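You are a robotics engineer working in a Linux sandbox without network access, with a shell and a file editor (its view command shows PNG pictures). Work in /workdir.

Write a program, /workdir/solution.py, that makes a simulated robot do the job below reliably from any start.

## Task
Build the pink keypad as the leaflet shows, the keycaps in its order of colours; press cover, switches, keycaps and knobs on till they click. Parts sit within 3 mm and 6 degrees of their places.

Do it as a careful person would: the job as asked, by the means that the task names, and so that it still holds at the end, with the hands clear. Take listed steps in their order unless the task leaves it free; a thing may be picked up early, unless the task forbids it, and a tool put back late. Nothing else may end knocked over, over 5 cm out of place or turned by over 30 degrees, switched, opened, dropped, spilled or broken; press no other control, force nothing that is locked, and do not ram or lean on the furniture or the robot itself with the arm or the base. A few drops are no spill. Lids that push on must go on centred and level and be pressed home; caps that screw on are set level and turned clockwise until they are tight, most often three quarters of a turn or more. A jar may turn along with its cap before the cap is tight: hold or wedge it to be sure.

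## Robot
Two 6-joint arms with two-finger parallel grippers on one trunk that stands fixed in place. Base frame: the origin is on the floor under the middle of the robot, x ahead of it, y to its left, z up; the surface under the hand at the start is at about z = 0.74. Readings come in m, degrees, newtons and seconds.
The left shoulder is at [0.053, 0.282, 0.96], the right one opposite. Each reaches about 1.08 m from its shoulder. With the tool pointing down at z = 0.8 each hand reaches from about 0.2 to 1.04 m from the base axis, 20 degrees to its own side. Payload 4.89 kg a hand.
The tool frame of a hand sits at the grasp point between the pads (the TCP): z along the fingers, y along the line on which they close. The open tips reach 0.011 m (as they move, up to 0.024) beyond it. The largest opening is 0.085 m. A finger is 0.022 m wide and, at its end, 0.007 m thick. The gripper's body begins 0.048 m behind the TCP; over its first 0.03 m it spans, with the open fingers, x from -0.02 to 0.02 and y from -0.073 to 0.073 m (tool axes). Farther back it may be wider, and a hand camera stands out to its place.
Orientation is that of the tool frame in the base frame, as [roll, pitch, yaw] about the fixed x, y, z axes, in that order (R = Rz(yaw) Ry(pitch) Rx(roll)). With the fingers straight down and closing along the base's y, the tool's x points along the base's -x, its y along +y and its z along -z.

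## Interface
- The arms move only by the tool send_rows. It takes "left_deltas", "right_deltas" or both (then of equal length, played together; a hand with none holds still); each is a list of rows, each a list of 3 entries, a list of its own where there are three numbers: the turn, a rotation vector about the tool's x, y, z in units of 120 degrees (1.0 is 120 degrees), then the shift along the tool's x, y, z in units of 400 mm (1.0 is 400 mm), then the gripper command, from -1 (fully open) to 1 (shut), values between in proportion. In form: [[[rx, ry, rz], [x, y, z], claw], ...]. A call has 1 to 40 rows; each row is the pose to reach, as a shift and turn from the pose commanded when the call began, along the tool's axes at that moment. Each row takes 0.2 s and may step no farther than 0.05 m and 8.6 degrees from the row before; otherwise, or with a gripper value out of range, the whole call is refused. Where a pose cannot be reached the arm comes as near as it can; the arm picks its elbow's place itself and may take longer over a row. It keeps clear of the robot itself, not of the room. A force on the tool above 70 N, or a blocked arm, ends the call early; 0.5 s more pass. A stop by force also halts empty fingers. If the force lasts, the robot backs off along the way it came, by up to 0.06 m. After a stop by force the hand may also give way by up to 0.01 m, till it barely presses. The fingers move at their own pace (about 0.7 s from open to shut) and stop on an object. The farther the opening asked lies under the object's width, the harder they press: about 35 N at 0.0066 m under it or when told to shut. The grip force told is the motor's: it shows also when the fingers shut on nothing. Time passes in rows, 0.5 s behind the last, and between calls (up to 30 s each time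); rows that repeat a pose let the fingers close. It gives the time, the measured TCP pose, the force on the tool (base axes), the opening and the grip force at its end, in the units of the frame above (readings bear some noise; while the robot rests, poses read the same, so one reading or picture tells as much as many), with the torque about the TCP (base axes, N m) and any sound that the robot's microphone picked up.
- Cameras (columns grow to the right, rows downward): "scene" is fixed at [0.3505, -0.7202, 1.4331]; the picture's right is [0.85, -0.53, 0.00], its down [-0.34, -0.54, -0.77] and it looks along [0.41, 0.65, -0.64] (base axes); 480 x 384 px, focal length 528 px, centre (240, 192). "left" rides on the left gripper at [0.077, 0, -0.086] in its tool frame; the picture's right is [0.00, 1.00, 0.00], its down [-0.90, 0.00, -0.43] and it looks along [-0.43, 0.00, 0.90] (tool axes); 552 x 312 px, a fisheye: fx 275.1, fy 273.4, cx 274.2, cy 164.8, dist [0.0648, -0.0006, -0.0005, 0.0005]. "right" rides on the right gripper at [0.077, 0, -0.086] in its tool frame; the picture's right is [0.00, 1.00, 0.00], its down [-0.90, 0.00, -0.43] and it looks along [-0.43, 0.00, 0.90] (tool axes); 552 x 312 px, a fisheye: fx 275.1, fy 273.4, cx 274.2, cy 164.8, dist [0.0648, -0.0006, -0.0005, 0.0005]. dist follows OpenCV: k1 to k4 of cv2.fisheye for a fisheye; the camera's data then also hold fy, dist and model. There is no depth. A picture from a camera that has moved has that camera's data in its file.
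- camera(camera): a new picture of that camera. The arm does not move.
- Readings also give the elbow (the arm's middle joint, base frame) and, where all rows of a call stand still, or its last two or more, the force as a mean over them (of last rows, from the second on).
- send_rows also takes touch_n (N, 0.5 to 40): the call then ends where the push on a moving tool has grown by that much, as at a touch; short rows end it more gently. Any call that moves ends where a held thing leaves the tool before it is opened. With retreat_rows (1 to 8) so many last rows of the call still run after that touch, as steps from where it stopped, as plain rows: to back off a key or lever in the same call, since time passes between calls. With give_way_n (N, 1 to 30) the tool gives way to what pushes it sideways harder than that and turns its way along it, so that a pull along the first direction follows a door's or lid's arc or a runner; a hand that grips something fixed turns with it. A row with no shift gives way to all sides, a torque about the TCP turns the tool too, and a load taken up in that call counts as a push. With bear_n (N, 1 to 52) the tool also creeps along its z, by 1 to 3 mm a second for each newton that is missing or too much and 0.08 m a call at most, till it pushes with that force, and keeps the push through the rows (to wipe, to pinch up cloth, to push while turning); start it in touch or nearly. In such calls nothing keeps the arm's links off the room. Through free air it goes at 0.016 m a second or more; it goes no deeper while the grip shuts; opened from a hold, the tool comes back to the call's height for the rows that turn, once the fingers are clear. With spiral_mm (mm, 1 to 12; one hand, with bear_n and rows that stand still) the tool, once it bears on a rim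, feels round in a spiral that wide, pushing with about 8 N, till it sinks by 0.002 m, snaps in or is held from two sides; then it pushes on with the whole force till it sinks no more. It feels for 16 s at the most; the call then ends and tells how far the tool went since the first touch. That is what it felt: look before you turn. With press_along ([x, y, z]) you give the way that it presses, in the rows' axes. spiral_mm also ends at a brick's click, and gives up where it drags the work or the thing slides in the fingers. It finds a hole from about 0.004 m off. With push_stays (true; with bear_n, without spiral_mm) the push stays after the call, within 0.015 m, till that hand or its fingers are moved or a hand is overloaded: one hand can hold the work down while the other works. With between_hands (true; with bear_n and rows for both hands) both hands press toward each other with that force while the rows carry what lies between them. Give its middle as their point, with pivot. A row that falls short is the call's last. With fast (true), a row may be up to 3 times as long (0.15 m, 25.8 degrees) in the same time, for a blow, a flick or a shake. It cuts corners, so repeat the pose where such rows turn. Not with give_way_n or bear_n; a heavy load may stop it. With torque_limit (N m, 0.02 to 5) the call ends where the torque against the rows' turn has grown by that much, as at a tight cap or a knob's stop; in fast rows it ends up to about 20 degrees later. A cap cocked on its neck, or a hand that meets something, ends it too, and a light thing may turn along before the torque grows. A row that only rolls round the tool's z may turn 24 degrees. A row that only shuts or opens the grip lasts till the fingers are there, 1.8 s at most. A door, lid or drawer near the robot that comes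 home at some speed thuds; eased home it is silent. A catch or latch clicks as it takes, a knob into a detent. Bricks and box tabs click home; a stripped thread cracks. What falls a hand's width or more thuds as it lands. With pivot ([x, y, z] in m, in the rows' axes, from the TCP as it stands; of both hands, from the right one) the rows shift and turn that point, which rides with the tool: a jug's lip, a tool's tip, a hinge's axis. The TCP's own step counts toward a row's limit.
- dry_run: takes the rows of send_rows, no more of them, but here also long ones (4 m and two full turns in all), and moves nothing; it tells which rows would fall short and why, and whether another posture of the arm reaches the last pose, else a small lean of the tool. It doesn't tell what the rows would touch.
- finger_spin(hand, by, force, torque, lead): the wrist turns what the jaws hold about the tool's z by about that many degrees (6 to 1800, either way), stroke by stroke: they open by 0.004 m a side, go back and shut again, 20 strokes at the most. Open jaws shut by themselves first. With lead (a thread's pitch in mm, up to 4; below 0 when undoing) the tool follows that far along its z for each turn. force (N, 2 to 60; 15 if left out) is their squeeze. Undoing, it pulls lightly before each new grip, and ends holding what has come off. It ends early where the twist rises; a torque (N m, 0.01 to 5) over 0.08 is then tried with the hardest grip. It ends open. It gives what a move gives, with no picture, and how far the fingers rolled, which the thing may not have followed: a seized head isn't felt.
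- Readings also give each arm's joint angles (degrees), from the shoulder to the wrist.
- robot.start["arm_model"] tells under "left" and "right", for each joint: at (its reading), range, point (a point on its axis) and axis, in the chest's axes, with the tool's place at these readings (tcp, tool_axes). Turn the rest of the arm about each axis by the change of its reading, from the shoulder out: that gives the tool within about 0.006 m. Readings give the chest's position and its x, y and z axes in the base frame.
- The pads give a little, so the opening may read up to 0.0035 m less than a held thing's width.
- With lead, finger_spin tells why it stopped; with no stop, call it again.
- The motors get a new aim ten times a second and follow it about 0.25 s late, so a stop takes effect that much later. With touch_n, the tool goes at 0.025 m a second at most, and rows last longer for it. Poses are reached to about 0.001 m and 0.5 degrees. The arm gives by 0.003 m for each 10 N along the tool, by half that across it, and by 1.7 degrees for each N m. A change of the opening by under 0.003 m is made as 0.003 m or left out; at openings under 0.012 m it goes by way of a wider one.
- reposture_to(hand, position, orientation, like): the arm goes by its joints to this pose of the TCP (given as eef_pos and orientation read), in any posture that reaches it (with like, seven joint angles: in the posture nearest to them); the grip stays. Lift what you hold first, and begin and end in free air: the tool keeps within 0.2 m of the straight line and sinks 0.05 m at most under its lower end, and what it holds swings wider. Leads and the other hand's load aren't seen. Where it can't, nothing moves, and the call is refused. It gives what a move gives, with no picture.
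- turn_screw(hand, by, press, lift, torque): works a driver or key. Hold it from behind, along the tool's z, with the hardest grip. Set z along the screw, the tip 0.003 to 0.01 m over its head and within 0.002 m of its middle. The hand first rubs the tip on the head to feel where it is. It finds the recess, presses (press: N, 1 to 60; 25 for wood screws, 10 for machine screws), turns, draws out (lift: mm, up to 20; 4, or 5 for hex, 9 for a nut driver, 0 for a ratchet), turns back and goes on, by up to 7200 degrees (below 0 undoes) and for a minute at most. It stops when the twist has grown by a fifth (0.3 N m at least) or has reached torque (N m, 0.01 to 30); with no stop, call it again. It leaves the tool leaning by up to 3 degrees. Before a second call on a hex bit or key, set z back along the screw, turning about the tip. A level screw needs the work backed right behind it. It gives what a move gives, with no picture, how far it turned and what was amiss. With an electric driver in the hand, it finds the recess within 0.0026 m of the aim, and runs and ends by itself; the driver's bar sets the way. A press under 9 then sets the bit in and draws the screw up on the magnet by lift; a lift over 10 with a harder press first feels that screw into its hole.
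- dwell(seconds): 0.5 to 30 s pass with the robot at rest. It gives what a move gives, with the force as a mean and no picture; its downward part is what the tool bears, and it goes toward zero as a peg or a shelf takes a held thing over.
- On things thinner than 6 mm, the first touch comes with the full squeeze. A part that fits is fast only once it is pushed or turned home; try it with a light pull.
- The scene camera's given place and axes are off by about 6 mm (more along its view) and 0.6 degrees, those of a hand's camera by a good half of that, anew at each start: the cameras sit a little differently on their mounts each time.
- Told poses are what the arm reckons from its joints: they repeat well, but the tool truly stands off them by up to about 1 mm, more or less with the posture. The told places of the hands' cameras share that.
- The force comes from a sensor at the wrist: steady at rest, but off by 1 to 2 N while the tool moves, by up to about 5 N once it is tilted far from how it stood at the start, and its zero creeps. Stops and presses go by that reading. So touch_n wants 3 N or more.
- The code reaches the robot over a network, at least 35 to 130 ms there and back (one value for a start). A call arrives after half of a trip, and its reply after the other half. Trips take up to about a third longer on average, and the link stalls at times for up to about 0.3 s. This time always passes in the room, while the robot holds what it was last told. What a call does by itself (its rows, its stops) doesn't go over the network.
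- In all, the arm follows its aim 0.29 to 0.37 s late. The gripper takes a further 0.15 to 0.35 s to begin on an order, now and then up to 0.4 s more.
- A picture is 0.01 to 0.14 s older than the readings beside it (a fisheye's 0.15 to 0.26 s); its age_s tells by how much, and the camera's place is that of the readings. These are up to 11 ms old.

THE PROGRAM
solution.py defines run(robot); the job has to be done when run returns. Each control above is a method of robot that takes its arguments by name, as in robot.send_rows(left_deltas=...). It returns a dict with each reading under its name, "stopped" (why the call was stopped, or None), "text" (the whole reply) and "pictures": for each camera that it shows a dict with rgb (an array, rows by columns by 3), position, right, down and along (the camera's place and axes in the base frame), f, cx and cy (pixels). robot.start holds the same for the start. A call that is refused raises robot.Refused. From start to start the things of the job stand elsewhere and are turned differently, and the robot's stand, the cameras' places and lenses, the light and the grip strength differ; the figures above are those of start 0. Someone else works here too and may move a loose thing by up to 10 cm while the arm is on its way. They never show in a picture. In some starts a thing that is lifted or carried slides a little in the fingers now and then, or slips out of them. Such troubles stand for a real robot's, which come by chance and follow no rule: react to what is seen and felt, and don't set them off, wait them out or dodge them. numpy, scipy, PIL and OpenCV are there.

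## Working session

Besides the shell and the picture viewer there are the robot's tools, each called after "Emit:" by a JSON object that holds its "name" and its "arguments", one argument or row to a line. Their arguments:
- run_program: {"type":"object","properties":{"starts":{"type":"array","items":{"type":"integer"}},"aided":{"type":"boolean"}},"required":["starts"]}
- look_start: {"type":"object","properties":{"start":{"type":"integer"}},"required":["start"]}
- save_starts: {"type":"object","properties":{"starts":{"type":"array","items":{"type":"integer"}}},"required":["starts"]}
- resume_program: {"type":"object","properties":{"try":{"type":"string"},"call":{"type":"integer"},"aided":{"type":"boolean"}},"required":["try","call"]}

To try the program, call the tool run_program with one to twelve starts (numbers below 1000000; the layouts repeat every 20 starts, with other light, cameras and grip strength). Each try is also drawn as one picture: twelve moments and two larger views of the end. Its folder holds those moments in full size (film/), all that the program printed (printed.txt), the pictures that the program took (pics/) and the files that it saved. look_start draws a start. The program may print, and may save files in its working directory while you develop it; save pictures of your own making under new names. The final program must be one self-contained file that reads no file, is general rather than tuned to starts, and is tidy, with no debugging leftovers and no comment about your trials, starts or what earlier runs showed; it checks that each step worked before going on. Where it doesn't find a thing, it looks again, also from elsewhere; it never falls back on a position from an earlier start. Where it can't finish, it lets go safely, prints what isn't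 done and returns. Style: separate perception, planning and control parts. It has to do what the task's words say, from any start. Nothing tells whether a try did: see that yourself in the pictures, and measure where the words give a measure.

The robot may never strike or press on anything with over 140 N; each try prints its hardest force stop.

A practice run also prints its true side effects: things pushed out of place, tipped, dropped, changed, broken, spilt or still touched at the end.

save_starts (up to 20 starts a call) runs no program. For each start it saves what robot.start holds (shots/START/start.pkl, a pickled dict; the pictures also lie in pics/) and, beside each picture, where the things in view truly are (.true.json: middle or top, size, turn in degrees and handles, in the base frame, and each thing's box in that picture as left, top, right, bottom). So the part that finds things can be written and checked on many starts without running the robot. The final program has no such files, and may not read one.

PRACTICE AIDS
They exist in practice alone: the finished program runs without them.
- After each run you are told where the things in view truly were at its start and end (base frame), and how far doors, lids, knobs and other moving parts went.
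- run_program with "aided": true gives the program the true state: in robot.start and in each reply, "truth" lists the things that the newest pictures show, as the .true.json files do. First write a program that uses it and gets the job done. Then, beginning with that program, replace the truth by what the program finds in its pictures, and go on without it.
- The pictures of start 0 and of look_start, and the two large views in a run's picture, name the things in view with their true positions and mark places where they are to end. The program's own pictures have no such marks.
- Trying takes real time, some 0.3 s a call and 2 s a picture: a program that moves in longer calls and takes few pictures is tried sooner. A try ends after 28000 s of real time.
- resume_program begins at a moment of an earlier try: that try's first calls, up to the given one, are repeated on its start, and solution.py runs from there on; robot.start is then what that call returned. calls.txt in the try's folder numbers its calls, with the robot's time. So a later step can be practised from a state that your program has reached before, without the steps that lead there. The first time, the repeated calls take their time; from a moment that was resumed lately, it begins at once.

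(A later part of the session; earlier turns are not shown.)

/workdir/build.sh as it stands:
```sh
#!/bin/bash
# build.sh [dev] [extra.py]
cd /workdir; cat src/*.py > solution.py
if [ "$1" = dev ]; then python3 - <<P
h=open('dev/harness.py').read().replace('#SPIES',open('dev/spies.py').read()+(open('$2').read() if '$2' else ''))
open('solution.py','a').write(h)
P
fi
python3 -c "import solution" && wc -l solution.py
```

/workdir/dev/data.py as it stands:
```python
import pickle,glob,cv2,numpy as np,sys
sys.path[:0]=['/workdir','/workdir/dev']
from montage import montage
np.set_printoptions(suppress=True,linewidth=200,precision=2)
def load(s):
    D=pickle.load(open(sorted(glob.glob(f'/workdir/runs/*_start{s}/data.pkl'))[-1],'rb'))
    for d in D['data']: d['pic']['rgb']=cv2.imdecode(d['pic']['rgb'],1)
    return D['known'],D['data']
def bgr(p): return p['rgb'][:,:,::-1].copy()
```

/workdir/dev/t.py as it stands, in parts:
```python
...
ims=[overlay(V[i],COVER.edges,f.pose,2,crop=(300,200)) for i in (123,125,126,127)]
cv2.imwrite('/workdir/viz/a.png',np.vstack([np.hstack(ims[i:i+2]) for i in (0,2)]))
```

```bash
cd /workdir && cat src/60_plan.py
```

```text
# ---------------------------------------------------------------------------------------------
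# Planning: the steps of the leaflet
# ---------------------------------------------------------------------------------------------

@dataclass(frozen=True, eq=False)
class Step:
    part: Part
    seat: np.ndarray            # its pose in the case's frame
    width: float                # across the grip
    tips: float                 # height of the fingertips over its foot
    entry: float                # how far over its seat it can catch on a rim
    force: float = 0.0          # the push that clicks it home; 0 if it is only laid in
    shows: np.ndarray = None    # its edges that help to measure the keypad afterwards


CLICK_TRAVEL = 1.3


def steps_for(colours):
    return ([Step(BATTERY, shift(z=4.2), 18, 4.5, 5.0),
             Step(BOARD, shift(z=16.2), 12, 1.8, 4.0, shows=BOARD_EDGES),
             Step(COVER, shift(z=11.8), 52, 2.5, 3.0, 26, COVER_RIM)]
            + [Step(SWITCH, shift(x, 0, 18), 14.4, 5.6, 5.0, 13, SEATED_SWITCH) for x in KEY_PLACES]
            + [Step(KEYCAPS[colour], shift(x, 0, 30), 18, 2.5, 3.5, 15, KEYCAP_EDGES)
               for colour, x in zip(colours, KEY_PLACES)]
            + [Step(KNOB, shift(x, 0, 27), 20, 4.5, 9.5, 20, KNOB_EDGES) for x in KNOB_PLACES])


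def keypad_after(done):
    """The keypad as a part, as it looks once these steps are done."""
    if len(done) < 2:
        return CASE
    edges = [CASE_SHELL, moved(done[:3][-1].shows, done[:3][-1].seat)]
    if len(done) > 2:
        tops = {x: moved(KEY_HOLE if x in KEY_PLACES else KNOB_HOLE, done[2].seat @ shift(x))
                for x in KEY_PLACES + KNOB_PLACES}
        tops.update({round(step.seat[0, 3]): moved(step.shows, step.seat) for step in done[3:]})
        edges = [edges[1], *tops.values()]
    return replace(CASE, edges=np.vstack(edges), signs=FILLED_CASE_SIGNS, face=20)


def relief(done, points):
    """The keypad's height under these points of its frame, once these steps are done."""
    x, y = points[..., 0], abs(points[..., 1])
    rim = (abs(x) < 105) & (y < 27)
    inside = (abs(x) < 98) & (y < 20.5)
    heights = np.where(inside, (7.0, 14.7, 17.7, 22.8)[min(3, len(done))], rim * (22.8 if len(done) > 2 else 13.7))
    posts = [(at, 3, 36.2) for at in KNOB_PLACES if len(done) > 1]
    posts += [(step.seat[0, 3], step.part.size[0], step.seat[2, 3] + step.part.size[2]) for step in done[3:]]
    for at, half, top in posts:
        heights = np.maximum(heights, top * ((abs(x - at) < half + 1) & (y < half + 1)))
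    return heights


def keypad_block(keypad, done):
    """The corners of the keypad as it stands once these steps are done."""
    return apply(keypad, box_corners((-106, 106), (-28, 28), (0, 14 if len(done) < 2 else 28)))


def on_keypad(keypad, where):
    x, y, _ = place(inv(keypad) @ where)
    return abs(x) < 106 and abs(y) < 28


# ---------------------------------------------------------------------------------------------
# Planning: poses and ways of the right hand
# ---------------------------------------------------------------------------------------------

DOWN = turn(y=180)
SHOULDER = np.array([60, -420, 960])
WRIST = (0, 0, -242)
REACH = 912
TRUNK = 170                     # the hand stays ahead of this x
ACROSS = 59                     # and the arm's heading below this, for the trunk's sake
CLEARANCE = 52
BEARABLE = 10                   # the most strain at which a grip is still tried
STEEPEST = (-58, 34)            # how far the hand can lean at the table, camera up and camera down

HAND = np.vstack([box_corners((-11, 11), (-28, 28), (24,)), box_corners((-20, 20), (-68, 0, 68), (-48,)),
                  box_corners((50, 105), (-35, 35), (-65, -110)), box_corners((-55, 0, 55), (-55, 0, 55), (-160,))])

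SURVEY = ((500, -360, -10), (660, -360, -10), (780, -360, 0), (760, -120, 0), (640, -120, -10),
          (480, -120, -10), (480, 120, -10), (640, 120, -10), (720, 100, 5))
CALIBRATION = ((80, 0, 190), (80, -25, 210), (0, 22, 210), (0, 0, 210), (0, 0, 160), (0, -25, 190),
               (-80, -25, 210), (-80, 0, 190))
ALL_ROUND = ((0, -25, 190), (0, 10, 200), (110, 10, 200), (-110, 10, 200), (55, 10, 200), (-55, 10, 200),
             (110, -25, 190), (-110, -25, 190))


def hand_at(x, y, z, yaw=0.0, lean=0.0):
    """The fingers point down, or by lean degrees ahead; at yaw 0 the camera is on the robot's side."""
    return flat(x, y, z, yaw) @ turn(y=-lean) @ DOWN


def heading(tool):
    return yaw_of(tool @ DOWN)


def ahead(tool, forward, left=0.0):
    """The pose shifted on the level, away from its camera's side and across."""
    return shift(*apply(turn(z=heading(tool)), (forward, left, 0))) @ tool


def watching(point, yaw, lean, distance):
    """The pose whose camera has the point in the middle of its picture."""
    tool = hand_at(0, 0, 0, yaw, lean)
    return shift(*(point - apply(tool @ CAMERA_DRAWN, (0, 0, distance)))) @ tool


def stations(point, sights, terrain):
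    """The poses for these sights of the point that there is room for."""
    poses = [lifted(watching(point, *sight), terrain.table) for sight in sights]
    return [tool for tool in poses if strain(tool, terrain) == 0]


def wrist_turn(tool):
    """The heading of the arm, and the tool's against it."""
    x, y, _ = apply(tool, WRIST) - SHOULDER
    pan = np.degrees(np.arctan2(y, x) - np.arcsin(min(1, 133 / np.hypot(x, y))))
    return pan, wrap(heading(tool) - pan)


def strain(tool, terrain, load=None):
    """0 for a pose that the arm reaches and that keeps clear of the leaflets, else how far it is from that."""
    points = apply(tool, HAND if load is None else np.vstack([HAND, load]))
    pan, twisted = wrist_turn(tool)
    excesses = (norm(apply(tool, WRIST) - SHOULDER) - REACH, 5 * (pan - ACROSS), abs(twisted) - 165,
                TRUNK - points[:, 0].min(), terrain.intrusion(points))
    return sum(max(0, excess) for excess in excesses)


def lifted(tool, table, load=None):
    """The pose raised till the hand and its load pass over all that lies on the table."""
    points = HAND if load is None else np.vstack([HAND, load])
    return shift(z=max(0, table + CLEARANCE - apply(tool, points)[:, 2].min())) @ tool


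def line(start, goal, stride=45.0):
    """Poses from start to goal, turning the way round that the wrist allows."""
    yaws = [sum(wrist_turn(tool)) for tool in (start, goal)]
    first, last = (turn(z=-yaw) @ pose(rotation=tool[:3, :3]) for yaw, tool in zip(yaws, (start, goal)))
    swing, way = rotation_vector(inv(first) @ last), place(goal) - place(start)
    count = int(max(norm(way) / stride, (abs(yaws[1] - yaws[0]) + norm(swing)) / 8)) + 1
    return [shift(*place(start) + way * share) @ turn(z=np.interp(share, (0, 1), yaws)) @ first @ turn(*swing * share)
            for share in np.arange(1, count + 1) / count]


def route(start, goal, terrain, load=None):
    """Poses that lead up from start, round the leaflets and down to goal."""
    ends = [lifted(tool, terrain.table, load) for tool in (start, goal)]
    routes = []
    for back in range(0, 400, 50):
        limit = max(start[0, 3], goal[0, 3]) - back
        corners = [start, ends[0], *(shift(x=min(0, limit - end[0, 3])) @ end for end in ends), ends[1], goal]
        poses = [tool for a, b in zip(corners, corners[1:]) if not np.allclose(a, b, atol=1e-3) for tool in line(a, b)]
        halves = [tool for a, b in zip([start] + poses, poses) for tool in line(a, b, 15)]
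        routes.append((round(max((strain(tool, terrain, load) for tool in halves), default=0)), back, poses))
        if routes[-1][0] == 0:
            break
    return min(routes)[2] or [goal]


def lookout(tool, terrain, load=None):
    """Where to look from at what lies under this pose: as nearly from straight above as there is room for."""
    high = lifted(tool, terrain.table, load)
    high = shift(z=max(0, terrain.table + 150 - (high @ CAMERA_DRAWN)[2, 3])) @ high
    return min((ahead(high, forward) for forward in (45, 30, 15, 0, -15)),
               key=lambda option: round(strain(option, terrain, load)))


def overhead(keypad, terrain, load=None):
    """Poses from which the keypad shows from above: from one end, twice from the side, from the other end."""
    first, last = (lifted(keypad @ turn(z=yaw) @ hand_at(20, -15, 110), terrain.table, load) for yaw in (0, 180))
    side = flat(*place(keypad), wrap(yaw_of(keypad) + 90, 180))
    return [first, *(lookout(side @ hand_at(0, y, 90), terrain, load) for y in (-55, 55)), last]


def grips(step, where):
    """The ways to take a part: the tool's pose, and how makeshift that is. After a leaning or
    off-centre grip the part has to be set down and taken anew."""
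    part, reach = step.part, fingertip(step.width)
    if part is BOARD:
        return [(where @ hand_at(x, 0, step.tips + reach, yaw), 0) for x in KNOB_PLACES for yaw in (-90, 90)]
    if part is COVER:
        return [(where @ hand_at(x, 0, step.tips + reach, yaw), 0.4 * abs(x))
                for x in (0, 30, -30, 55, -55) for yaw in (0, 180)]
    options = []
    for yaw in np.arange(0, 360, part.period or 15):
        options.append((where @ hand_at(0, 0, step.tips + reach, yaw), 0))
        for lean in (12, -12, 24, -24, 34, -34):
            tips = flat(0, 0, 2 + 11 * np.sin(np.radians(abs(lean))), yaw) @ hand_at(0.2 * lean, 0, 0, lean=lean)
            options.append((where @ tips @ shift(z=-reach), 8 + 0.3 * abs(lean)))
    return options


def finger_room(width):
    """Points in the tool's frame that have to be free for the open fingers."""
    aside = np.outer((-1, 1), width / 2 + np.arange(3, 17, 2)).ravel()
    return box_corners(np.arange(-12, 13, 3), aside, (fingertip(width) - 3,))


def best_grip(step, where, views, terrain, keypad, near):
    """The grip with room for the fingers and the least strain, here and for a long part also at its seat;
    of equals, the one turned most like near."""
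    fingers = finger_room(step.width)
    camera = box_corners((70, 85, 100), (-25, 0, 25), (-70,))

    def cost(option):
        tool, makeshift = option
        look = lookout(tool, terrain)
        crowded = 0.0 if step.part is BOARD else taken(views, apply(tool, fingers)).mean()
        if apply(tool, camera)[:, 2].min() < terrain.table + 55:
            crowded += 0.2 * taken(views, apply(tool, camera)).mean()
        poses = [tool, look] + [keypad @ step.seat @ inv(where) @ tool] * step.part.long
        return (150 * crowded + 3 * max(strain(each, terrain) for each in poses) - 0.05 * apart(look, tool)
                + makeshift + 0.01 * abs(wrap(heading(tool) - heading(near)))
                - 0.2 * tool[2, 3] * (step.part is BOARD))

    return min(grips(step, where), key=cost)


def in_fingers(step, seen):
    """The part's pose in the tool's frame once the pads have centred it and turned it square."""
    lean = np.degrees(np.arctan2(seen[0, 2], -seen[2, 2]))
    if step.part.long:
        square = DOWN @ turn(z=90 * round(yaw_of(DOWN @ seen) / 90))
        return shift(seen[0, 3], KNOB_PLACES[1] * round(seen[1, 3] / KNOB_PLACES[1]), seen[2, 3]) @ square
    return shift(seen[0, 3], 0, seen[2, 3]) @ turn(y=-lean) @ DOWN


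def best_seating(step, keypad, held, terrain):
    """The part's pose in the case's frame; of two like ones, that which shows the camera more of the keypad."""
    load = apply(held, step.part.corners)

    def cost(seat):
        tool = keypad @ seat @ inv(held)
        look = lookout(tool, terrain, load)
        return (3 * max(strain(tool, terrain, load), strain(look, terrain, load)) - 0.2 * apart(look, tool)
                + 0.05 * apart(tool @ CAMERA_DRAWN, keypad))

    return min((step.seat @ turn(z=yaw) for yaw in ((0,) if step.part.long else (0, 180))), key=cost)


def righting(held):
    """The lean that brings the held part nearest to upright, and the tilt that is then left."""
    tilts = {lean: tilt_of(hand_at(0, 0, 0, lean=lean) @ held) for lean in range(STEEPEST[0], STEEPEST[1] + 1, 2)}
    return min(tilts.items(), key=lambda item: item[1] + 0.1 * abs(item[0]))


def perched(part, where, table):
    """Whether the part lies on something other than the table."""
    return apply(where, part.body)[:, 2].min() > table + 4


def rescue_grips(part, where, views, terrain, keypad, done):
    """The grips on a fallen part, each the tool's pose and the part's width in it. The first ones have
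    room for the fingers, take the part deep and squarely, and let the hand right it most."""
    body, middle, high = apply(where, part.body), apply(where, part.middle), perched(part, where, terrain.table)

    def width_at(yaw):
        return np.ptp(apply(turn(z=-yaw), body)[:, 1])

    def judge(yaw, lean, aside):
        width = width_at(yaw)
        tool = hand_at(*middle, yaw, lean) @ shift(x=aside, z=4 - fingertip(width))
        fingers = np.vstack([apply(tool @ shift(z=back), finger_room(width)) for back in (3, -7, -17)])
        floor = np.maximum(terrain.table + relief(done, apply(inv(keypad), fingers)), body[:, 2].min())
        raised = max(0, (floor + 1 - fingers[:, 2]).max())
        tool = shift(z=raised) @ tool
        crowded = 0 if high else taken(views, apply(tool, finger_room(width))).mean()
        askew = width - width_at(yaw - wrap(yaw - narrowest, 90))
        last_lean, tilt_left = righting(inv(tool) @ where)
        return (150 * crowded + 3 * strain(tool, terrain) + 15 * max(0, raised - 5) + 4 * askew + 0.3 * tilt_left
                + 0.1 * abs(lean) + 0.3 * abs(aside + last_lean / 12)), tool, width

    narrowest = min(range(0, 180, 2), key=width_at)
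    yaws = narrowest + np.arange(0, 360, 90 if part is BATTERY else 15)
    options = itertools.product(yaws, (0,) if high else (0, 20, -20, -34), (-5, 0, 5))
    return [option[1:] for option in sorted((judge(*option) for option in options), key=lambda option: option[0])]


def way_out(part, where, tool, views, terrain):
    """The shift by which the tool had best drag a part that is hemmed in: over bare ground, to where there is room."""
    frame, half = flat(*apply(where, part.middle)[:2], terrain.table + 3, yaw_of(where)), np.array(part.size[:2])
    points = box_corners(*(np.arange(-reach, reach, 3) for reach in half + 80), (0,))
    others = points[taken(views, apply(frame, points)) & (abs(points[:, :2]) > half + 6).any(1), :2]

    def cost(way):
        local = apply(inv(frame), place(way @ frame))[:2]
        swept, around = ((abs(others - share * local) - half).max(1) for share in (0.5, 1))
        return 2 * (swept < 0).sum() + (around < 20).sum() + 10 * strain(way @ tool, terrain) + 0.2 * norm(local)

    return min((shift(*point) for length in (35, 60) for point in circle(length, 0, count=16)[:, :3]), key=cost)


def free_spot(part, terrain, near):
    """A place with room for the part, close to near but well within reach and away from the leaflets."""
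    x, y, _ = np.moveaxis(terrain.points, -1, 0)
    shortfall = ((max(80, part.size[0] + 40) - terrain.room).clip(0) + (x + 170 - terrain.foot(y, 100)).clip(0)
                 + (abs(np.hypot(x - SHOULDER[0], y - SHOULDER[1]) - 600) - 170).clip(0) + (400 - x).clip(0)
                 + (y - 80).clip(0))
    cost = 20 * shortfall + np.hypot(x - near[0], y - near[1])
    return terrain.points[np.unravel_index(cost.argmin(), cost.shape)]


def laying(part, held, width, spot, terrain, near):
    """The tool's pose that leaves the held part on the spot, as nearly upright as the hand can lean.
    A steep lean goes across the arm, which keeps the wrist high."""
    lean, load = righting(held)[0], apply(held, part.body)
    points = np.vstack([load, box_corners((-11, 11), (0,), (fingertip(width),))])
    footprint = apply(held, box_corners(np.linspace(-1, 1, 11), (-1, 0, 1), (0,)) * part.size)

    def lowered(tool):
        return shift(*spot - (*apply(tool @ held, part.middle)[:2], apply(tool, points)[:, 2].min())) @ tool

    def cost(tool):
        return (3 * strain(tool, terrain, load) + (25 - terrain.room_at(apply(tool, footprint))).clip(0).max()
                + 0.01 * abs(wrap(heading(tool) - heading(near))))

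    yaws = wrist_turn(hand_at(*spot))[0] + np.array([-90, 90]) if lean < -35 else heading(near) + np.arange(0, 360, 30)
    return min((lowered(hand_at(0, 0, 0, yaw, lean)) for yaw in yaws), key=cost)
```

```bash
cd /workdir && ./build.sh && cp -r src /tmp/src_v4 && awk 'length>120{print FILENAME": "FNR": "length}' src/*.py; grep -n "RIVALS" src/*.py; cat dev/r.sh; cat dev/rep.py
```

```text
1866 solution.py
src/20_models.py: 125: 121
src/40_fit.py: 95: 122
src/80_job.py: 52: 121
src/80_job.py: 322: 121
src/20_models.py:150:RIVALS = {KNOB: KEYCAPS['white'], KEYCAPS['white']: KNOB}
src/50_find.py:132:    least = max(0.65, fit_lying([view], RIVALS[part], near[0]).quality) if part in RIVALS else 0.4
python3 /workdir/dev/rep.py $1 | sed 's/\(sw| \)\+/sw.. /g; s/\(..ke| \)\+/ke.. /g; s/<c\([0-9]*\) v\([0-9]*\) [a-z ]*: \([a-z]* [a-z]* \?[a-z]*\)[^>]*>/<c\1 v\2 \3>/g; s/laid([^)]*) //g; s/ SP / /g' | cut -c1-${2:-500}
# rep.py RUNPREFIX [v]: one compact report for each try
import sys,glob,re
verbose=len(sys.argv)>2
for d in sorted(glob.glob(f'/workdir/runs/{sys.argv[1]}*')):
    out=[]
    for l in open(d+'/trace.txt'):
        m=re.match(r'\[(\d+) c(\d+) v(-?\d+)\] +(.*)',l)
        if not m: out.append(l.strip()[:150]+'\n'); continue
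        t,c,v,x=m.groups()
        if 'injected' in x: continue
        if 'INJECT' in x: out.append(f'\n  INJ({x.split()[-1]} c{c})')
        elif x.startswith('!!'): out.append(f'<c{c} v{v}{x[2:90].replace("the fingers ","")}>')
        elif x.startswith('touch foot'):
            if verbose: out.append(x.split()[2][:-1])
        elif x.startswith('install'): out.append(''.join(w[:2] for w in x.split()[2:-2])+'|')
        elif 'spiral_mm' in x: out.append('SP')
        elif 'left the tool' in x: out.append(f'\n  DROP(c{c})')
        elif x.startswith('way_out'): out.append('DRAG')
        elif x.startswith('catches'): out.append(x.split()[1][0])
        elif x.startswith('press'): out.append('PRESS'+x.split()[1][0])
        elif x.startswith('fit_laid'): out.append('laid(%s %s)'%tuple(x.split()[2:5:2]))
        elif 'NONE' in x: out.append(f'none(v{v})')
        elif x.startswith('measure_keypad False'): out.append(f'LOST(v{v})')
        elif x.startswith('calibrate') and 'FAIL' in x: out.append('CALFAIL')
        elif x.startswith('survey') and int(v)>10: out.append('S')
        elif x.startswith('fit_fallen'):
            w=x[11:].split(' at ')[0].replace('true ','/')
            if float(w.split()[1][1:])>.3: out.append('['+w.replace(' q0','').replace(' /','/')+f' v{v}]')
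        elif x.startswith('strays'): out.append('n'+x.split()[1])
        elif x.startswith('fit_resting') and (float(x.split()[3])<.8 or float(x.split()[7])>3): out.append('rest(%s)'%' '.join(x.split()[1:8:2]))
    print(d.split('/')[-1],' '.join(out))
```

Emit:
{"name": "run_program", "arguments": {
  "starts": [100,101,102,103,104,105,106,107,108,109]
}}

```text
start 100: the program ran to its end; ended at 748 s after 480 calls; force stops 0; side effects: none; picture: runs/034_start100/film.png
truly, at the start (base frame, m): keypad case middle [0.704, -0.101, 0.75], turned -88.0 degrees; keypad battery middle [0.728, -0.279, 0.745], turned -3.0 degrees; keypad board middle [0.531, 0.033, 0.75], turned -145.0 degrees; keypad cover middle [0.62, -0.1, 0.746], turned -90.0 degrees; key switch middle [0.655, 0.107, 0.748], turned 141.0 degrees; white keycap middle [0.505, -0.113, 0.745], turned 86.0 degrees; key switch middle [0.706, 0.045, 0.748], turned 90.0 degrees; yellow keycap middle [0.547, -0.111, 0.745], turned 161.0 degrees; key switch middle [0.672, 0.063, 0.748], turned -24.0 degrees; teal keycap middle [0.931, -0.372, 0.745], turned -1.0 degrees; key switch middle [0.829, 0.213, 0.748], turned -95.0 degrees; purple keycap middle [0.682, -0.336, 0.745], turned 155.0 degrees; key switch middle [0.768, -0.027, 0.748], turned -71.0 degrees; red keycap middle [0.555, -0.065, 0.745], turned 157.0 degrees; key switch middle [0.752, 0.071, 0.748], turned -104.0 degrees; green keycap middle [0.779, -0.211, 0.745], turned 73.0 degrees
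truly, at the end (base frame, m): keypad case middle [0.705, -0.1, 0.75], turned -88.0 degrees; keypad battery middle [0.707, -0.101, 0.75], turned -88.0 degrees; keypad board middle [0.708, -0.101, 0.766], turned -88.0 degrees; keypad cover middle [0.707, -0.1, 0.758], turned -88.0 degrees; key switch middle [0.705, -0.045, 0.766], turned -178.0 degrees; white keycap middle [0.705, -0.045, 0.775], turned -92.0 degrees; key switch middle [0.706, -0.067, 0.766], turned 92.0 degrees; yellow keycap middle [0.706, -0.067, 0.775], turned 164.0 degrees; key switch middle [0.707, -0.089, 0.766], turned 2.0 degrees; teal keycap middle [0.707, -0.089, 0.775], turned 31.0 degrees; key switch middle [0.709, -0.155, 0.766], turned -88.0 degrees; purple keycap middle [0.708, -0.111, 0.775], turned -23.0 degrees; key switch middle [0.708, -0.111, 0.766], turned 92.0 degrees; red keycap middle [0.709, -0.133, 0.775], turned 159.0 degrees; key switch middle [0.709, -0.133, 0.766], turned -88.0 degrees; green keycap middle [0.709, -0.155, 0.775], turned 75.0 degrees

start 101: the program ran to its end; ended at 779 s after 490 calls; force stops 0; side effects: none; picture: runs/034_start101/film.png
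truly, at the start (base frame, m): keypad case middle [0.661, -0.071, 0.75], turned -91.0 degrees; keypad battery middle [0.409, -0.23, 0.745], turned 129.0 degrees; keypad board middle [0.468, -0.046, 0.759], turned -111.0 degrees; keypad cover middle [0.587, -0.079, 0.746], turned -91.0 degrees; key switch middle [0.734, -0.105, 0.748], turned -24.0 degrees; white keycap middle [0.686, -0.296, 0.745], turned 42.0 degrees; key switch middle [0.782, -0.052, 0.748], turned -72.0 degrees; yellow keycap middle [0.798, -0.301, 0.745], turned 5.0 degrees; key switch middle [0.62, 0.21, 0.748], turned -177.0 degrees; teal keycap middle [0.833, -0.346, 0.745], turned 145.0 degrees; key switch middle [0.386, 0.063, 0.748], turned -160.0 degrees; purple keycap middle [0.619, -0.256, 0.745], turned 84.0 degrees; key switch middle [0.717, 0.082, 0.748], turned 43.0 degrees; red keycap middle [0.676, -0.218, 0.745], turned 104.0 degrees; green keycap middle [0.7, -0.369, 0.745], turned 30.0 degrees; silver knob middle [0.743, -0.191, 0.748], turned 45.0 degrees
truly, at the end (base frame, m): keypad case middle [0.662, -0.071, 0.75], turned -91.0 degrees; keypad board middle [0.664, -0.071, 0.766], turned -90.0 degrees; keypad cover middle [0.664, -0.071, 0.758], turned -90.0 degrees; key switch middle [0.664, -0.06, 0.766], turned 0.0 degrees; white keycap middle [0.664, -0.016, 0.775], turned -138.0 degrees; key switch middle [0.664, -0.016, 0.766], turned -90.0 degrees; yellow keycap middle [0.664, -0.038, 0.775], turned 95.0 degrees; key switch middle [0.664, -0.082, 0.766], turned 0.0 degrees; teal keycap middle [0.664, -0.06, 0.775], turned -155.0 degrees; key switch middle [0.664, -0.038, 0.766], turned 179.0 degrees; purple keycap middle [0.664, -0.082, 0.775], turned -97.0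 degrees; key switch middle [0.664, -0.104, 0.766], turned -1.0 degrees; red keycap middle [0.664, -0.104, 0.775], turned 103.0 degrees; key switch middle [0.664, -0.126, 0.766], turned -90.0 degrees; green keycap middle [0.664, -0.126, 0.775], turned 30.0 degrees; silver knob middle [0.663, -0.154, 0.775], turned -134.0 degrees

start 102: the program ran to its end; ended at 1208 s after 700 calls; force stops 0; side effects: none; picture: runs/034_start102/film.png
truly, at the start (base frame, m): keypad case middle [0.692, -0.068, 0.75], turned -94.0 degrees; keypad battery middle [0.786, -0.266, 0.745], turned 0.0 degrees; keypad board middle [0.492, 0.187, 0.757], turned -167.0 degrees; keypad cover middle [0.492, 0.006, 0.746], turned 79.0 degrees; key switch middle [0.719, -0.26, 0.748], turned 137.0 degrees; white keycap middle [0.986, -0.302, 0.745], turned -14.0 degrees; key switch middle [0.816, -0.06, 0.748], turned -14.0 degrees; yellow keycap middle [0.59, -0.267, 0.745], turned -85.0 degrees; key switch middle [0.747, 0.084, 0.748], turned 32.0 degrees; teal keycap middle [0.798, -0.205, 0.745], turned -157.0 degrees; key switch middle [0.547, 0.17, 0.748], turned -38.0 degrees; purple keycap middle [0.851, -0.292, 0.745], turned 115.0 degrees; key switch middle [0.495, 0.163, 0.748], turned 12.0 degrees; red keycap middle [0.616, -0.143, 0.745], turned 38.0 degrees; key switch middle [0.503, 0.288, 0.748], turned 115.0 degrees; green keycap middle [0.753, -0.221, 0.745], turned -89.0 degrees
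truly, at the end (base frame, m): keypad case middle [0.693, -0.067, 0.75], turned -94.0 degrees; keypad battery middle [0.695, -0.067, 0.75], turned -94.0 degrees; keypad board middle [0.696, -0.067, 0.766], turned -94.0 degrees; keypad cover middle [0.696, -0.068, 0.758], turned -94.0 degrees; key switch middle [0.7, -0.013, 0.766], turned -4.0 degrees; white keycap middle [0.7, -0.013, 0.775], turned -139.0 degrees; key switch middle [0.695, -0.079, 0.766], turned 176.0 degrees; yellow keycap middle [0.698, -0.035, 0.775], turned -101.0 degrees; teal keycap middle [0.696, -0.057, 0.775], turned -161.0 degrees; key switch middle [0.693, -0.1, 0.766], turned -95.0 degrees; purple keycap middle [0.695, -0.079, 0.775], turned -101.0 degrees; key switch middle [0.691, -0.122, 0.766], turned -4.0 degrees; red keycap middle [0.693, -0.1, 0.775], turned 33.0 degrees; key switch middle [0.696, -0.057, 0.766], turned 86.0 degrees; green keycap middle [0.691, -0.122, 0.775], turned -94.0 degrees; silver knob middle [0.701, 0.015, 0.775], turned -28.0 degrees
battery: it did not go in
battery: it did not go in
battery: it did not go in
battery: it did not go in
battery: it did not go in

start 103: the program ran to its end; ended at 761 s after 473 calls; force stops 0; side effects: none; picture: runs/034_start103/film.png
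truly, at the start (base frame, m): keypad case middle [0.752, -0.12, 0.75], turned -86.0 degrees; keypad battery middle [0.94, -0.377, 0.745], turned -160.0 degrees; keypad board middle [0.722, 0.099, 0.753], turned -19.0 degrees; keypad cover middle [0.671, -0.079, 0.746], turned -90.0 degrees; key switch middle [0.834, -0.054, 0.748], turned -157.0 degrees; white keycap middle [0.578, -0.122, 0.745], turned 97.0 degrees; key switch middle [0.523, 0.114, 0.748], turned 89.0 degrees; yellow keycap middle [0.752, -0.34, 0.745], turned 167.0 degrees; key switch middle [0.728, 0.194, 0.748], turned -18.0 degrees; teal keycap middle [0.865, -0.115, 0.745], turned 167.0 degrees; key switch middle [0.575, -0.233, 0.748], turned -112.0 degrees; purple keycap middle [0.837, -0.255, 0.745], turned -10.0 degrees; key switch middle [0.67, 0.157, 0.748], turned 40.0 degrees; red keycap middle [0.714, -0.385, 0.745], turned 82.0 degrees; key switch middle [0.847, -0.188, 0.748], turned -85.0 degrees; green keycap middle [0.845, -0.356, 0.745], turned 106.0 degrees
truly, at the end (base frame, m): keypad case middle [0.752, -0.12, 0.75], turned -86.0 degrees; keypad battery middle [0.755, -0.12, 0.75], turned -87.0 degrees; keypad board middle [0.754, -0.12, 0.766], turned -86.0 degrees; keypad cover middle [0.755, -0.12, 0.758], turned -86.0 degrees; key switch middle [0.751, -0.065, 0.766], turned -176.0 degrees; white keycap middle [0.751, -0.065, 0.775], turned -78.0 degrees; key switch middle [0.752, -0.087, 0.766], turned 94.0 degrees; yellow keycap middle [0.752, -0.087, 0.775], turned 171.0 degrees; key switch middle [0.754, -0.109, 0.766], turned -86.0 degrees; teal keycap middle [0.754, -0.109, 0.775], turned 156.0 degrees; key switch middle [0.757, -0.153, 0.766], turned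 -87.0 degrees; purple keycap middle [0.755, -0.131, 0.775], turned 174.0 degrees; key switch middle [0.758, -0.175, 0.766], turned -86.0 degrees; red keycap middle [0.757, -0.153, 0.775], turned 85.0 degrees; key switch middle [0.755, -0.131, 0.766], turned 94.0 degrees; green keycap middle [0.758, -0.175, 0.775], turned 110.0 degrees

start 104: the program ran to its end; ended at 795 s after 491 calls; force stops 0; side effects: none; picture: runs/034_start104/film.png
truly, at the start (base frame, m): keypad case middle [0.759, -0.054, 0.75], turned 89.0 degrees; keypad battery middle [0.746, -0.205, 0.745], turned -108.0 degrees; keypad board middle [0.67, 0.166, 0.75], turned -179.0 degrees; keypad cover middle [0.554, -0.062, 0.746], turned -8.0 degrees; key switch middle [0.703, 0.062, 0.748], turned 133.0 degrees; white keycap middle [0.85, -0.267, 0.745], turned 64.0 degrees; key switch middle [0.841, 0.161, 0.748], turned 52.0 degrees; yellow keycap middle [0.675, -0.27, 0.745], turned -41.0 degrees; key switch middle [0.863, -0.073, 0.748], turned 157.0 degrees; teal keycap middle [0.721, -0.307, 0.745], turned 30.0 degrees; key switch middle [0.631, 0.087, 0.748], turned -139.0 degrees; purple keycap middle [0.951, -0.383, 0.745], turned -91.0 degrees; key switch middle [0.674, -0.143, 0.748], turned 177.0 degrees; red keycap middle [0.881, -0.343, 0.745], turned 108.0 degrees; key switch middle [0.696, 0.019, 0.748], turned -87.0 degrees; green keycap middle [0.58, -0.164, 0.745], turned -30.0 degrees
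truly, at the end (base frame, m): keypad case middle [0.76, -0.053, 0.75], turned 89.0 degrees; keypad battery middle [0.758, -0.053, 0.75], turned -92.0 degrees; keypad board middle [0.758, -0.054, 0.766], turned 89.0 degrees; keypad cover middle [0.758, -0.053, 0.758], turned 89.0 degrees; key switch middle [0.758, -0.042, 0.766], turned -92.0 degrees; white keycap middle [0.756, -0.108, 0.775], turned -118.0 degrees; key switch middle [0.758, -0.02, 0.766], turned 179.0 degrees; yellow keycap middle [0.757, -0.086, 0.775], turned -125.0 degrees; key switch middle [0.757, -0.064, 0.766], turned 178.0 degrees; teal keycap middle [0.757, -0.064, 0.775], turned 28.0 degrees; key switch middle [0.759, 0.002, 0.766], turned 179.0 degrees; purple keycap middle [0.758, -0.042, 0.775], turned 72.0 degrees; key switch middle [0.756, -0.108, 0.766], turned 179.0 degrees; red keycap middle [0.758, -0.02, 0.775], turned 167.0 degrees; key switch middle [0.757, -0.086, 0.766], turned -91.0 degrees; green keycap middle [0.759, 0.002, 0.775], turned -32.0 degrees

start 105: the program ran to its end; ended at 805 s after 493 calls; force stops 0; side effects: none; picture: runs/034_start105/film.png
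truly, at the start (base frame, m): keypad case middle [0.593, -0.134, 0.75], turned -92.0 degrees; keypad battery middle [0.675, -0.343, 0.745], turned 27.0 degrees; keypad board middle [0.446, 0.09, 0.75], turned 179.0 degrees; keypad cover middle [0.409, -0.152, 0.746], turned -105.0 degrees; key switch middle [0.57, 0.067, 0.748], turned 165.0 degrees; white keycap middle [0.615, -0.289, 0.745], turned 140.0 degrees; key switch middle [0.663, 0.116, 0.748], turned 145.0 degrees; yellow keycap middle [0.546, -0.382, 0.745], turned 76.0 degrees; key switch middle [0.523, -0.041, 0.748], turned 165.0 degrees; teal keycap middle [0.662, -0.026, 0.745], turned 153.0 degrees; key switch middle [0.632, 0.157, 0.748], turned 90.0 degrees; purple keycap middle [0.667, -0.451, 0.745], turned -121.0 degrees; key switch middle [0.71, 0.112, 0.748], turned 148.0 degrees; red keycap middle [0.691, -0.133, 0.745], turned -123.0 degrees; key switch middle [0.582, 0.002, 0.748], turned -137.0 degrees; green keycap middle [0.483, -0.382, 0.745], turned 126.0 degrees
truly, at the end (base frame, m): keypad case middle [0.594, -0.132, 0.75], turned -91.0 degrees; keypad battery middle [0.597, -0.132, 0.75], turned -91.0 degrees; keypad board middle [0.597, -0.133, 0.766], turned -91.0 degrees; keypad cover middle [0.597, -0.132, 0.758], turned -91.0 degrees; key switch middle [0.596, -0.165, 0.766], turned 178.0 degrees; white keycap middle [0.598, -0.077, 0.775], turned -41.0 degrees; key switch middle [0.597, -0.099, 0.766], turned 178.0 degrees; yellow keycap middle [0.597, -0.099, 0.775], turned 59.0 degrees; key switch middle [0.598, -0.077, 0.766], turned 179.0 degrees; teal keycap middle [0.597, -0.121, 0.775], turned 152.0 degrees; key switch middle [0.597, -0.121, 0.766], turned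 89.0 degrees; purple keycap middle [0.596, -0.143, 0.775], turned 57.0 degrees; key switch middle [0.596, -0.143, 0.766], turned -2.0 degrees; red keycap middle [0.596, -0.165, 0.775], turned -124.0 degrees; key switch middle [0.595, -0.187, 0.766], turned 179.0 degrees; green keycap middle [0.595, -0.187, 0.775], turned 125.0 degrees

start 106: the program ran to its end; ended at 871 s after 524 calls; force stops 0; side effects: none; picture: runs/034_start106/film.png
truly, at the start (base frame, m): keypad case middle [0.685, -0.092, 0.75], turned 91.0 degrees; keypad battery middle [0.785, -0.263, 0.745], turned -14.0 degrees; keypad board middle [0.751, 0.131, 0.754], turned -58.0 degrees; keypad cover middle [0.493, 0.172, 0.746], turned 123.0 degrees; key switch middle [0.491, -0.041, 0.748], turned 70.0 degrees; white keycap middle [0.452, -0.307, 0.745], turned 102.0 degrees; key switch middle [0.652, 0.224, 0.748], turned 65.0 degrees; yellow keycap middle [0.602, 0.013, 0.745], turned -175.0 degrees; key switch middle [0.456, -0.037, 0.748], turned 156.0 degrees; teal keycap middle [0.574, -0.313, 0.745], turned 8.0 degrees; key switch middle [0.555, 0.041, 0.748], turned -144.0 degrees; purple keycap middle [0.46, -0.133, 0.745], turned -155.0 degrees; key switch middle [0.531, -0.009, 0.748], turned 170.0 degrees; red keycap middle [0.79, -0.038, 0.745], turned 171.0 degrees; key switch middle [0.575, -0.087, 0.748], turned -21.0 degrees; green keycap middle [0.657, -0.353, 0.745], turned 73.0 degrees
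truly, at the end (base frame, m): keypad case middle [0.686, -0.092, 0.75], turned 91.0 degrees; keypad battery middle [0.683, -0.092, 0.75], turned 91.0 degrees; keypad board middle [0.683, -0.092, 0.766], turned 91.0 degrees; keypad cover middle [0.683, -0.092, 0.758], turned 91.0 degrees; key switch middle [0.683, -0.103, 0.766], turned 90.0 degrees; white keycap middle [0.684, -0.147, 0.775], turned -78.0 degrees; key switch middle [0.683, -0.059, 0.766], turned 1.0 degrees; yellow keycap middle [0.684, -0.125, 0.775], turned 39.0 degrees; key switch middle [0.683, -0.081, 0.766], turned -89.0 degrees; teal keycap middle [0.683, -0.103, 0.775], turned 9.0 degrees; key switch middle [0.683, -0.037, 0.766], turned -89.0 degrees; purple keycap middle [0.683, -0.081, 0.775], turned 26.0 degrees; key switch middle [0.684, -0.147, 0.766], turned 1.0 degrees; red keycap middle [0.683, -0.059, 0.775], turned -53.0 degrees; key switch middle [0.684, -0.125, 0.766], turned 1.0 degrees; green keycap middle [0.683, -0.037, 0.775], turned 74.0 degrees

start 107: the program ran to its end; ended at 797 s after 489 calls; force stops 0; side effects: none; picture: runs/034_start107/film.png
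truly, at the start (base frame, m): keypad case middle [0.609, -0.129, 0.75], turned -86.0 degrees; keypad battery middle [0.716, -0.167, 0.745], turned 40.0 degrees; keypad board middle [0.455, 0.017, 0.75], turned 18.0 degrees; keypad cover middle [0.526, -0.172, 0.746], turned -89.0 degrees; key switch middle [0.505, 0.177, 0.748], turned 152.0 degrees; white keycap middle [0.758, -0.275, 0.745], turned 38.0 degrees; key switch middle [0.389, -0.158, 0.748], turned 164.0 degrees; yellow keycap middle [0.625, -0.353, 0.745], turned -71.0 degrees; key switch middle [0.73, -0.119, 0.748], turned 175.0 degrees; teal keycap middle [0.42, -0.279, 0.745], turned -123.0 degrees; key switch middle [0.391, -0.195, 0.748], turned 154.0 degrees; purple keycap middle [0.878, -0.411, 0.745], turned 18.0 degrees; key switch middle [0.404, -0.112, 0.748], turned -40.0 degrees; red keycap middle [0.725, -0.442, 0.745], turned -128.0 degrees; key switch middle [0.564, 0.108, 0.748], turned 55.0 degrees; green keycap middle [0.449, -0.158, 0.745], turned -157.0 degrees
truly, at the end (base frame, m): keypad case middle [0.609, -0.129, 0.75], turned -86.0 degrees; keypad battery middle [0.612, -0.129, 0.75], turned 94.0 degrees; keypad board middle [0.612, -0.128, 0.766], turned -86.0 degrees; keypad cover middle [0.612, -0.128, 0.758], turned -86.0 degrees; key switch middle [0.608, -0.074, 0.766], turned -176.0 degrees; white keycap middle [0.608, -0.074, 0.775], turned 147.0 degrees; key switch middle [0.614, -0.161, 0.766], turned -176.0 degrees; yellow keycap middle [0.61, -0.096, 0.775], turned -67.0 degrees; key switch middle [0.613, -0.139, 0.766], turned 4.0 degrees; teal keycap middle [0.611, -0.117, 0.775], turned -119.0 degrees; key switch middle [0.616, -0.183, 0.766], turned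 -176.0 degrees; purple keycap middle [0.613, -0.139, 0.775], turned -128.0 degrees; key switch middle [0.611, -0.117, 0.766], turned -86.0 degrees; red keycap middle [0.614, -0.161, 0.775], turned -124.0 degrees; key switch middle [0.61, -0.096, 0.766], turned 94.0 degrees; green keycap middle [0.616, -0.183, 0.775], turned -154.0 degrees

start 108: the program ran to its end; ended at 1350 s after 846 calls; force stops 0; side effects: none; picture: runs/034_start108/film.png
truly, at the start (base frame, m): keypad case middle [0.647, -0.01, 0.75], turned 88.0 degrees; keypad battery middle [0.694, -0.161, 0.745], turned -8.0 degrees; keypad board middle [0.672, 0.18, 0.75], turned -170.0 degrees; keypad cover middle [0.491, -0.165, 0.746], turned 59.0 degrees; key switch middle [0.493, 0.056, 0.748], turned 123.0 degrees; white keycap middle [0.678, -0.232, 0.745], turned -11.0 degrees; key switch middle [0.564, 0.08, 0.748], turned 50.0 degrees; yellow keycap middle [0.64, -0.352, 0.745], turned 162.0 degrees; key switch middle [0.446, -0.025, 0.748], turned 119.0 degrees; teal keycap middle [0.612, -0.217, 0.745], turned -54.0 degrees; key switch middle [0.664, 0.226, 0.748], turned -92.0 degrees; purple keycap middle [0.745, -0.073, 0.745], turned 163.0 degrees; key switch middle [0.697, 0.224, 0.748], turned -13.0 degrees; red keycap middle [0.483, -0.299, 0.745], turned -132.0 degrees; key switch middle [0.451, 0.173, 0.748], turned 130.0 degrees; green keycap middle [0.777, -0.237, 0.745], turned 153.0 degrees
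truly, at the end (base frame, m): keypad case middle [0.645, -0.012, 0.75], turned 89.0 degrees; keypad battery middle [0.642, -0.012, 0.75], turned 90.0 degrees; keypad board middle [0.642, -0.012, 0.766], turned 89.0 degrees; keypad cover middle [0.642, -0.012, 0.758], turned 89.0 degrees; key switch middle [0.641, -0.044, 0.766], turned 90.0 degrees; white keycap middle [0.641, -0.066, 0.775], turned 168.0 degrees; key switch middle [0.643, 0.043, 0.766], turned 89.0 degrees; yellow keycap middle [0.641, -0.044, 0.775], turned -45.0 degrees; key switch middle [0.643, 0.021, 0.766], turned -90.0 degrees; teal keycap middle [0.642, -0.023, 0.775], turned -55.0 degrees; key switch middle [0.641, -0.066, 0.766], turned -91.0 degrees; purple keycap middle [0.642, -0.001, 0.775], turned -17.0 degrees; key switch middle [0.642, -0.023, 0.766], turned 0.0 degrees; red keycap middle [0.643, 0.021, 0.775], turned -120.0 degrees; key switch middle [0.642, -0.001, 0.766], turned -90.0 degrees; green keycap middle [0.643, 0.043, 0.775], turned 152.0 degrees
board: it was not lying in its seat
board: it was not lying in its seat
board: it was not lying in its seat
board: it was not lying in its seat
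switch: it slipped out of the fingers

start 109: the program ran to its end; ended at 821 s after 535 calls; force stops 0; side effects: none; picture: runs/034_start109/film.png
truly, at the start (base frame, m): keypad case middle [0.784, -0.144, 0.75], turned -88.0 degrees; keypad battery middle [0.854, -0.396, 0.745], turned -144.0 degrees; keypad board middle [0.558, 0.001, 0.75], turned -88.0 degrees; keypad cover middle [0.67, -0.149, 0.746], turned -88.0 degrees; key switch middle [0.614, 0.02, 0.748], turned 44.0 degrees; white keycap middle [0.865, -0.128, 0.745], turned -171.0 degrees; key switch middle [0.675, -0.002, 0.748], turned 147.0 degrees; yellow keycap middle [0.583, -0.335, 0.745], turned 79.0 degrees; key switch middle [0.623, 0.098, 0.748], turned 64.0 degrees; teal keycap middle [0.84, -0.306, 0.745], turned 99.0 degrees; key switch middle [0.789, 0.053, 0.748], turned -19.0 degrees; purple keycap middle [0.693, -0.303, 0.745], turned -151.0 degrees; key switch middle [0.807, 0.137, 0.748], turned -104.0 degrees; red keycap middle [0.734, 0.025, 0.745], turned -170.0 degrees; key switch middle [0.595, -0.038, 0.748], turned 169.0 degrees; green keycap middle [0.648, -0.299, 0.745], turned 90.0 degrees
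truly, at the end (base frame, m): keypad case middle [0.785, -0.144, 0.75], turned -88.0 degrees; keypad battery middle [0.788, -0.144, 0.75], turned -88.0 degrees; keypad board middle [0.788, -0.143, 0.766], turned -88.0 degrees; keypad cover middle [0.788, -0.144, 0.758], turned -88.0 degrees; key switch middle [0.787, -0.111, 0.766], turned 2.0 degrees; white keycap middle [0.786, -0.089, 0.775], turned 26.0 degrees; key switch middle [0.787, -0.133, 0.766], turned -178.0 degrees; yellow keycap middle [0.787, -0.111, 0.775], turned 84.0 degrees; key switch middle [0.786, -0.089, 0.766], turned 92.0 degrees; teal keycap middle [0.787, -0.133, 0.775], turned 101.0 degrees; key switch middle [0.789, -0.177, 0.766], turned 1.0 degrees; purple keycap middle [0.788, -0.155, 0.775], turned 31.0 degrees; key switch middle [0.789, -0.199, 0.766], turned -88.0 degrees; red keycap middle [0.789, -0.177, 0.775], turned -169.0 degrees; key switch middle [0.788, -0.155, 0.766], turned -88.0 degrees; green keycap middle [0.789, -0.199, 0.775], turned 91.0 degrees
```

```bash
cd /workdir && ls runs/034_start100 runs/034_start100/film; ls runs/034_start100/pics | tail -8; ls runs/034_start100/pics | wc -l; cat dev/lib.py | head -60; du -sh runs; df -h . | tail -1
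```

```text
runs/034_start100:
calls.txt
film
film.png
pics
printed.txt
solution.py

runs/034_start100/film:
00_0s.png
01_29s.png
02_68s.png
03_97s.png
04_124s.png
05_175s.png
06_225s.png
07_316s.png
08_395s.png
09_490s.png
10_683s.png
11_748s.png
521_right.json
521_right.png
523_right.json
523_right.png
525_right.json
525_right.png
527_right.json
527_right.png
230
import glob,types,sys
sys.path[:0]=['/workdir/dev','/workdir']
def source(): return ''.join(open(f).read() for f in sorted(glob.glob('/workdir/src/*.py')))
exec(compile(source(),'solution','exec'))
from data import load,bgr,montage,pickle
def told_tool(pic):
    R=np.array([pic['right'],pic['down'],pic['along']]).T; U,_,V=np.linalg.svd(R)
    return pose(np.array(pic['position'])*1e3,U@V)@inv(CAMERA_DRAWN)
def mkview(d,mount,mode='told'):
    t=told_tool(d['pic']); e=pose(d['pose'][0]*1e3,d['pose'][1])
    return View(d['pic'],{'told':t,'eef':e,'mix':pose(place(e),t[:3,:3])}[mode],d['w']*1e3,mount)
def mount_of(s):
    C=pickle.load(open('/workdir/dev/cal.pkl','rb'))[s].copy(); C[:3,3]*=1e3
    return Mount(CAMERA_DRAWN@C,2)
def overlay(v,edges,frame,sc=2,held=False,crop=None):
    im=cv2.resize(v.rgb[:,:,::-1],None,fx=sc,fy=sc,interpolation=cv2.INTER_CUBIC)
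    P,px,n=visible_edges(v,edges,frame,v.clear(not held))
    for u in px: cv2.circle(im,tuple(np.round(((u+.5)*sc-.5)*8).astype(int)),7,(0,0,255),-1,cv2.LINE_AA,3)
    if crop: im=cv2.getRectSubPix(im,(crop[0]*sc,crop[1]*sc),tuple(map(float,v.project(place(frame)+[0,0,8])*sc)))
    return im
PAL=np.array([(0,0,0),(90,130,80),(255,255,255),(70,70,70),(60,60,255),(200,0,150),(160,40,0),(220,220,0),(0,255,0),(0,230,255),(0,110,190)],np.uint8)
def log(name):
    """name: run number or start suffix, e.g. '015_start20' or 20"""
    d=sorted(glob.glob(f'/workdir/runs/*_start{name}' if isinstance(name,int) else f'/workdir/runs/{name}*'))[-1]
    L=pickle.load(open(d+'/log.pkl','rb')); m=Mount(L['camera'],2); V=[]
    for e in L['views']:
        e['pic']['rgb']=cv2.imdecode(e['pic']['rgb'],1); V.append(View(e['pic'],e['tool'],e['opening'],m,e['load']))
    return L,V
def rel(a,b):
    d=inv(a)@b; return np.r_[place(d),rotation_vector(d)]
def zoom(v,p,sc=4,n=64,g=.7):
    return cv2.getRectSubPix(cv2.resize((255*(v.rgb[:,:,::-1]/255)**g).astype(np.uint8),None,fx=sc,fy=sc,interpolation=cv2.INTER_CUBIC),(n*sc,n*sc),tuple(map(float,v.project(np.array(p,float))*sc)))
9.1G	runs
/dev/vda        252G   11G   71G  14% /
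```

```bash
cd /workdir && cat > dev/ends.py <<'E'
# ends.py RUNPREFIX: the last side views of each try
import sys,glob,cv2,numpy as np
ims=[]
for d in sorted(glob.glob(f'/workdir/runs/{sys.argv[1]}*')):
    p=sorted(glob.glob(d+'/pics/*_right.png'),key=lambda f:int(f.split('/')[-1].split('_')[0]))[-3]
    im=cv2.imread(p)[20:230,40:552].copy()
    cv2.putText(im,d.split('start')[-1],(4,20),0,.7,(0,255,255),2); ims.append(im)
while len(ims)%3: ims.append(ims[0]*0)
cv2.imwrite('/workdir/viz/a.png',np.vstack([np.hstack(ims[i:i+3]) for i in range(0,len(ims),3)]))
E
rm -f viz/a.png; python3 dev/ends.py 034; sed -n 1,200p runs/034_start102/calls.txt | sed -n '50,110p' | cut -c1-200
```

```text
50 81.0 s send_rows
51 81.1 s camera
52 83.1 s send_rows
53 85.0 s send_rows
54 86.2 s send_rows
55 89.9 s send_rows
56 90.0 s camera
57 91.4 s send_rows
58 93.9 s send_rows
59 95.1 s send_rows
60 95.1 s camera
61 96.9 s send_rows
62 98.7 s send_rows
63 100.4 s send_rows
64 102.2 s send_rows
65 104.4 s send_rows
66 121.7 s send_rows
67 122.9 s send_rows
68 123.8 s send_rows
69 125.8 s send_rows
70 125.9 s camera
71 127.2 s send_rows
72 130.7 s send_rows
73 132.1 s send_rows
74 133.2 s send_rows
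75 135.4 s send_rows
76 135.4 s camera
77 140.6 s send_rows
78 140.7 s camera
79 143.0 s send_rows
80 143.1 s camera
81 147.3 s send_rows
82 147.3 s camera
83 151.9 s send_rows
84 151.9 s camera
85 153.2 s send_rows
86 154.8 s send_rows
87 154.8 s camera
88 157.0 s send_rows
89 158.8 s send_rows
90 159.9 s send_rows
91 163.7 s send_rows
92 166.6 s send_rows
93 166.7 s camera
94 167.9 s send_rows
95 170.4 s send_rows
96 171.6 s send_rows
97 171.6 s camera
98 173.4 s send_rows
99 175.2 s send_rows
100 176.9 s send_rows
101 178.7 s send_rows
102 180.7 s send_rows
103 198.1 s send_rows
104 199.2 s send_rows
105 200.2 s send_rows
106 202.1 s send_rows
107 202.2 s camera
108 203.6 s send_rows
109 206.7 s send_rows
110 208.2 s send_rows
```

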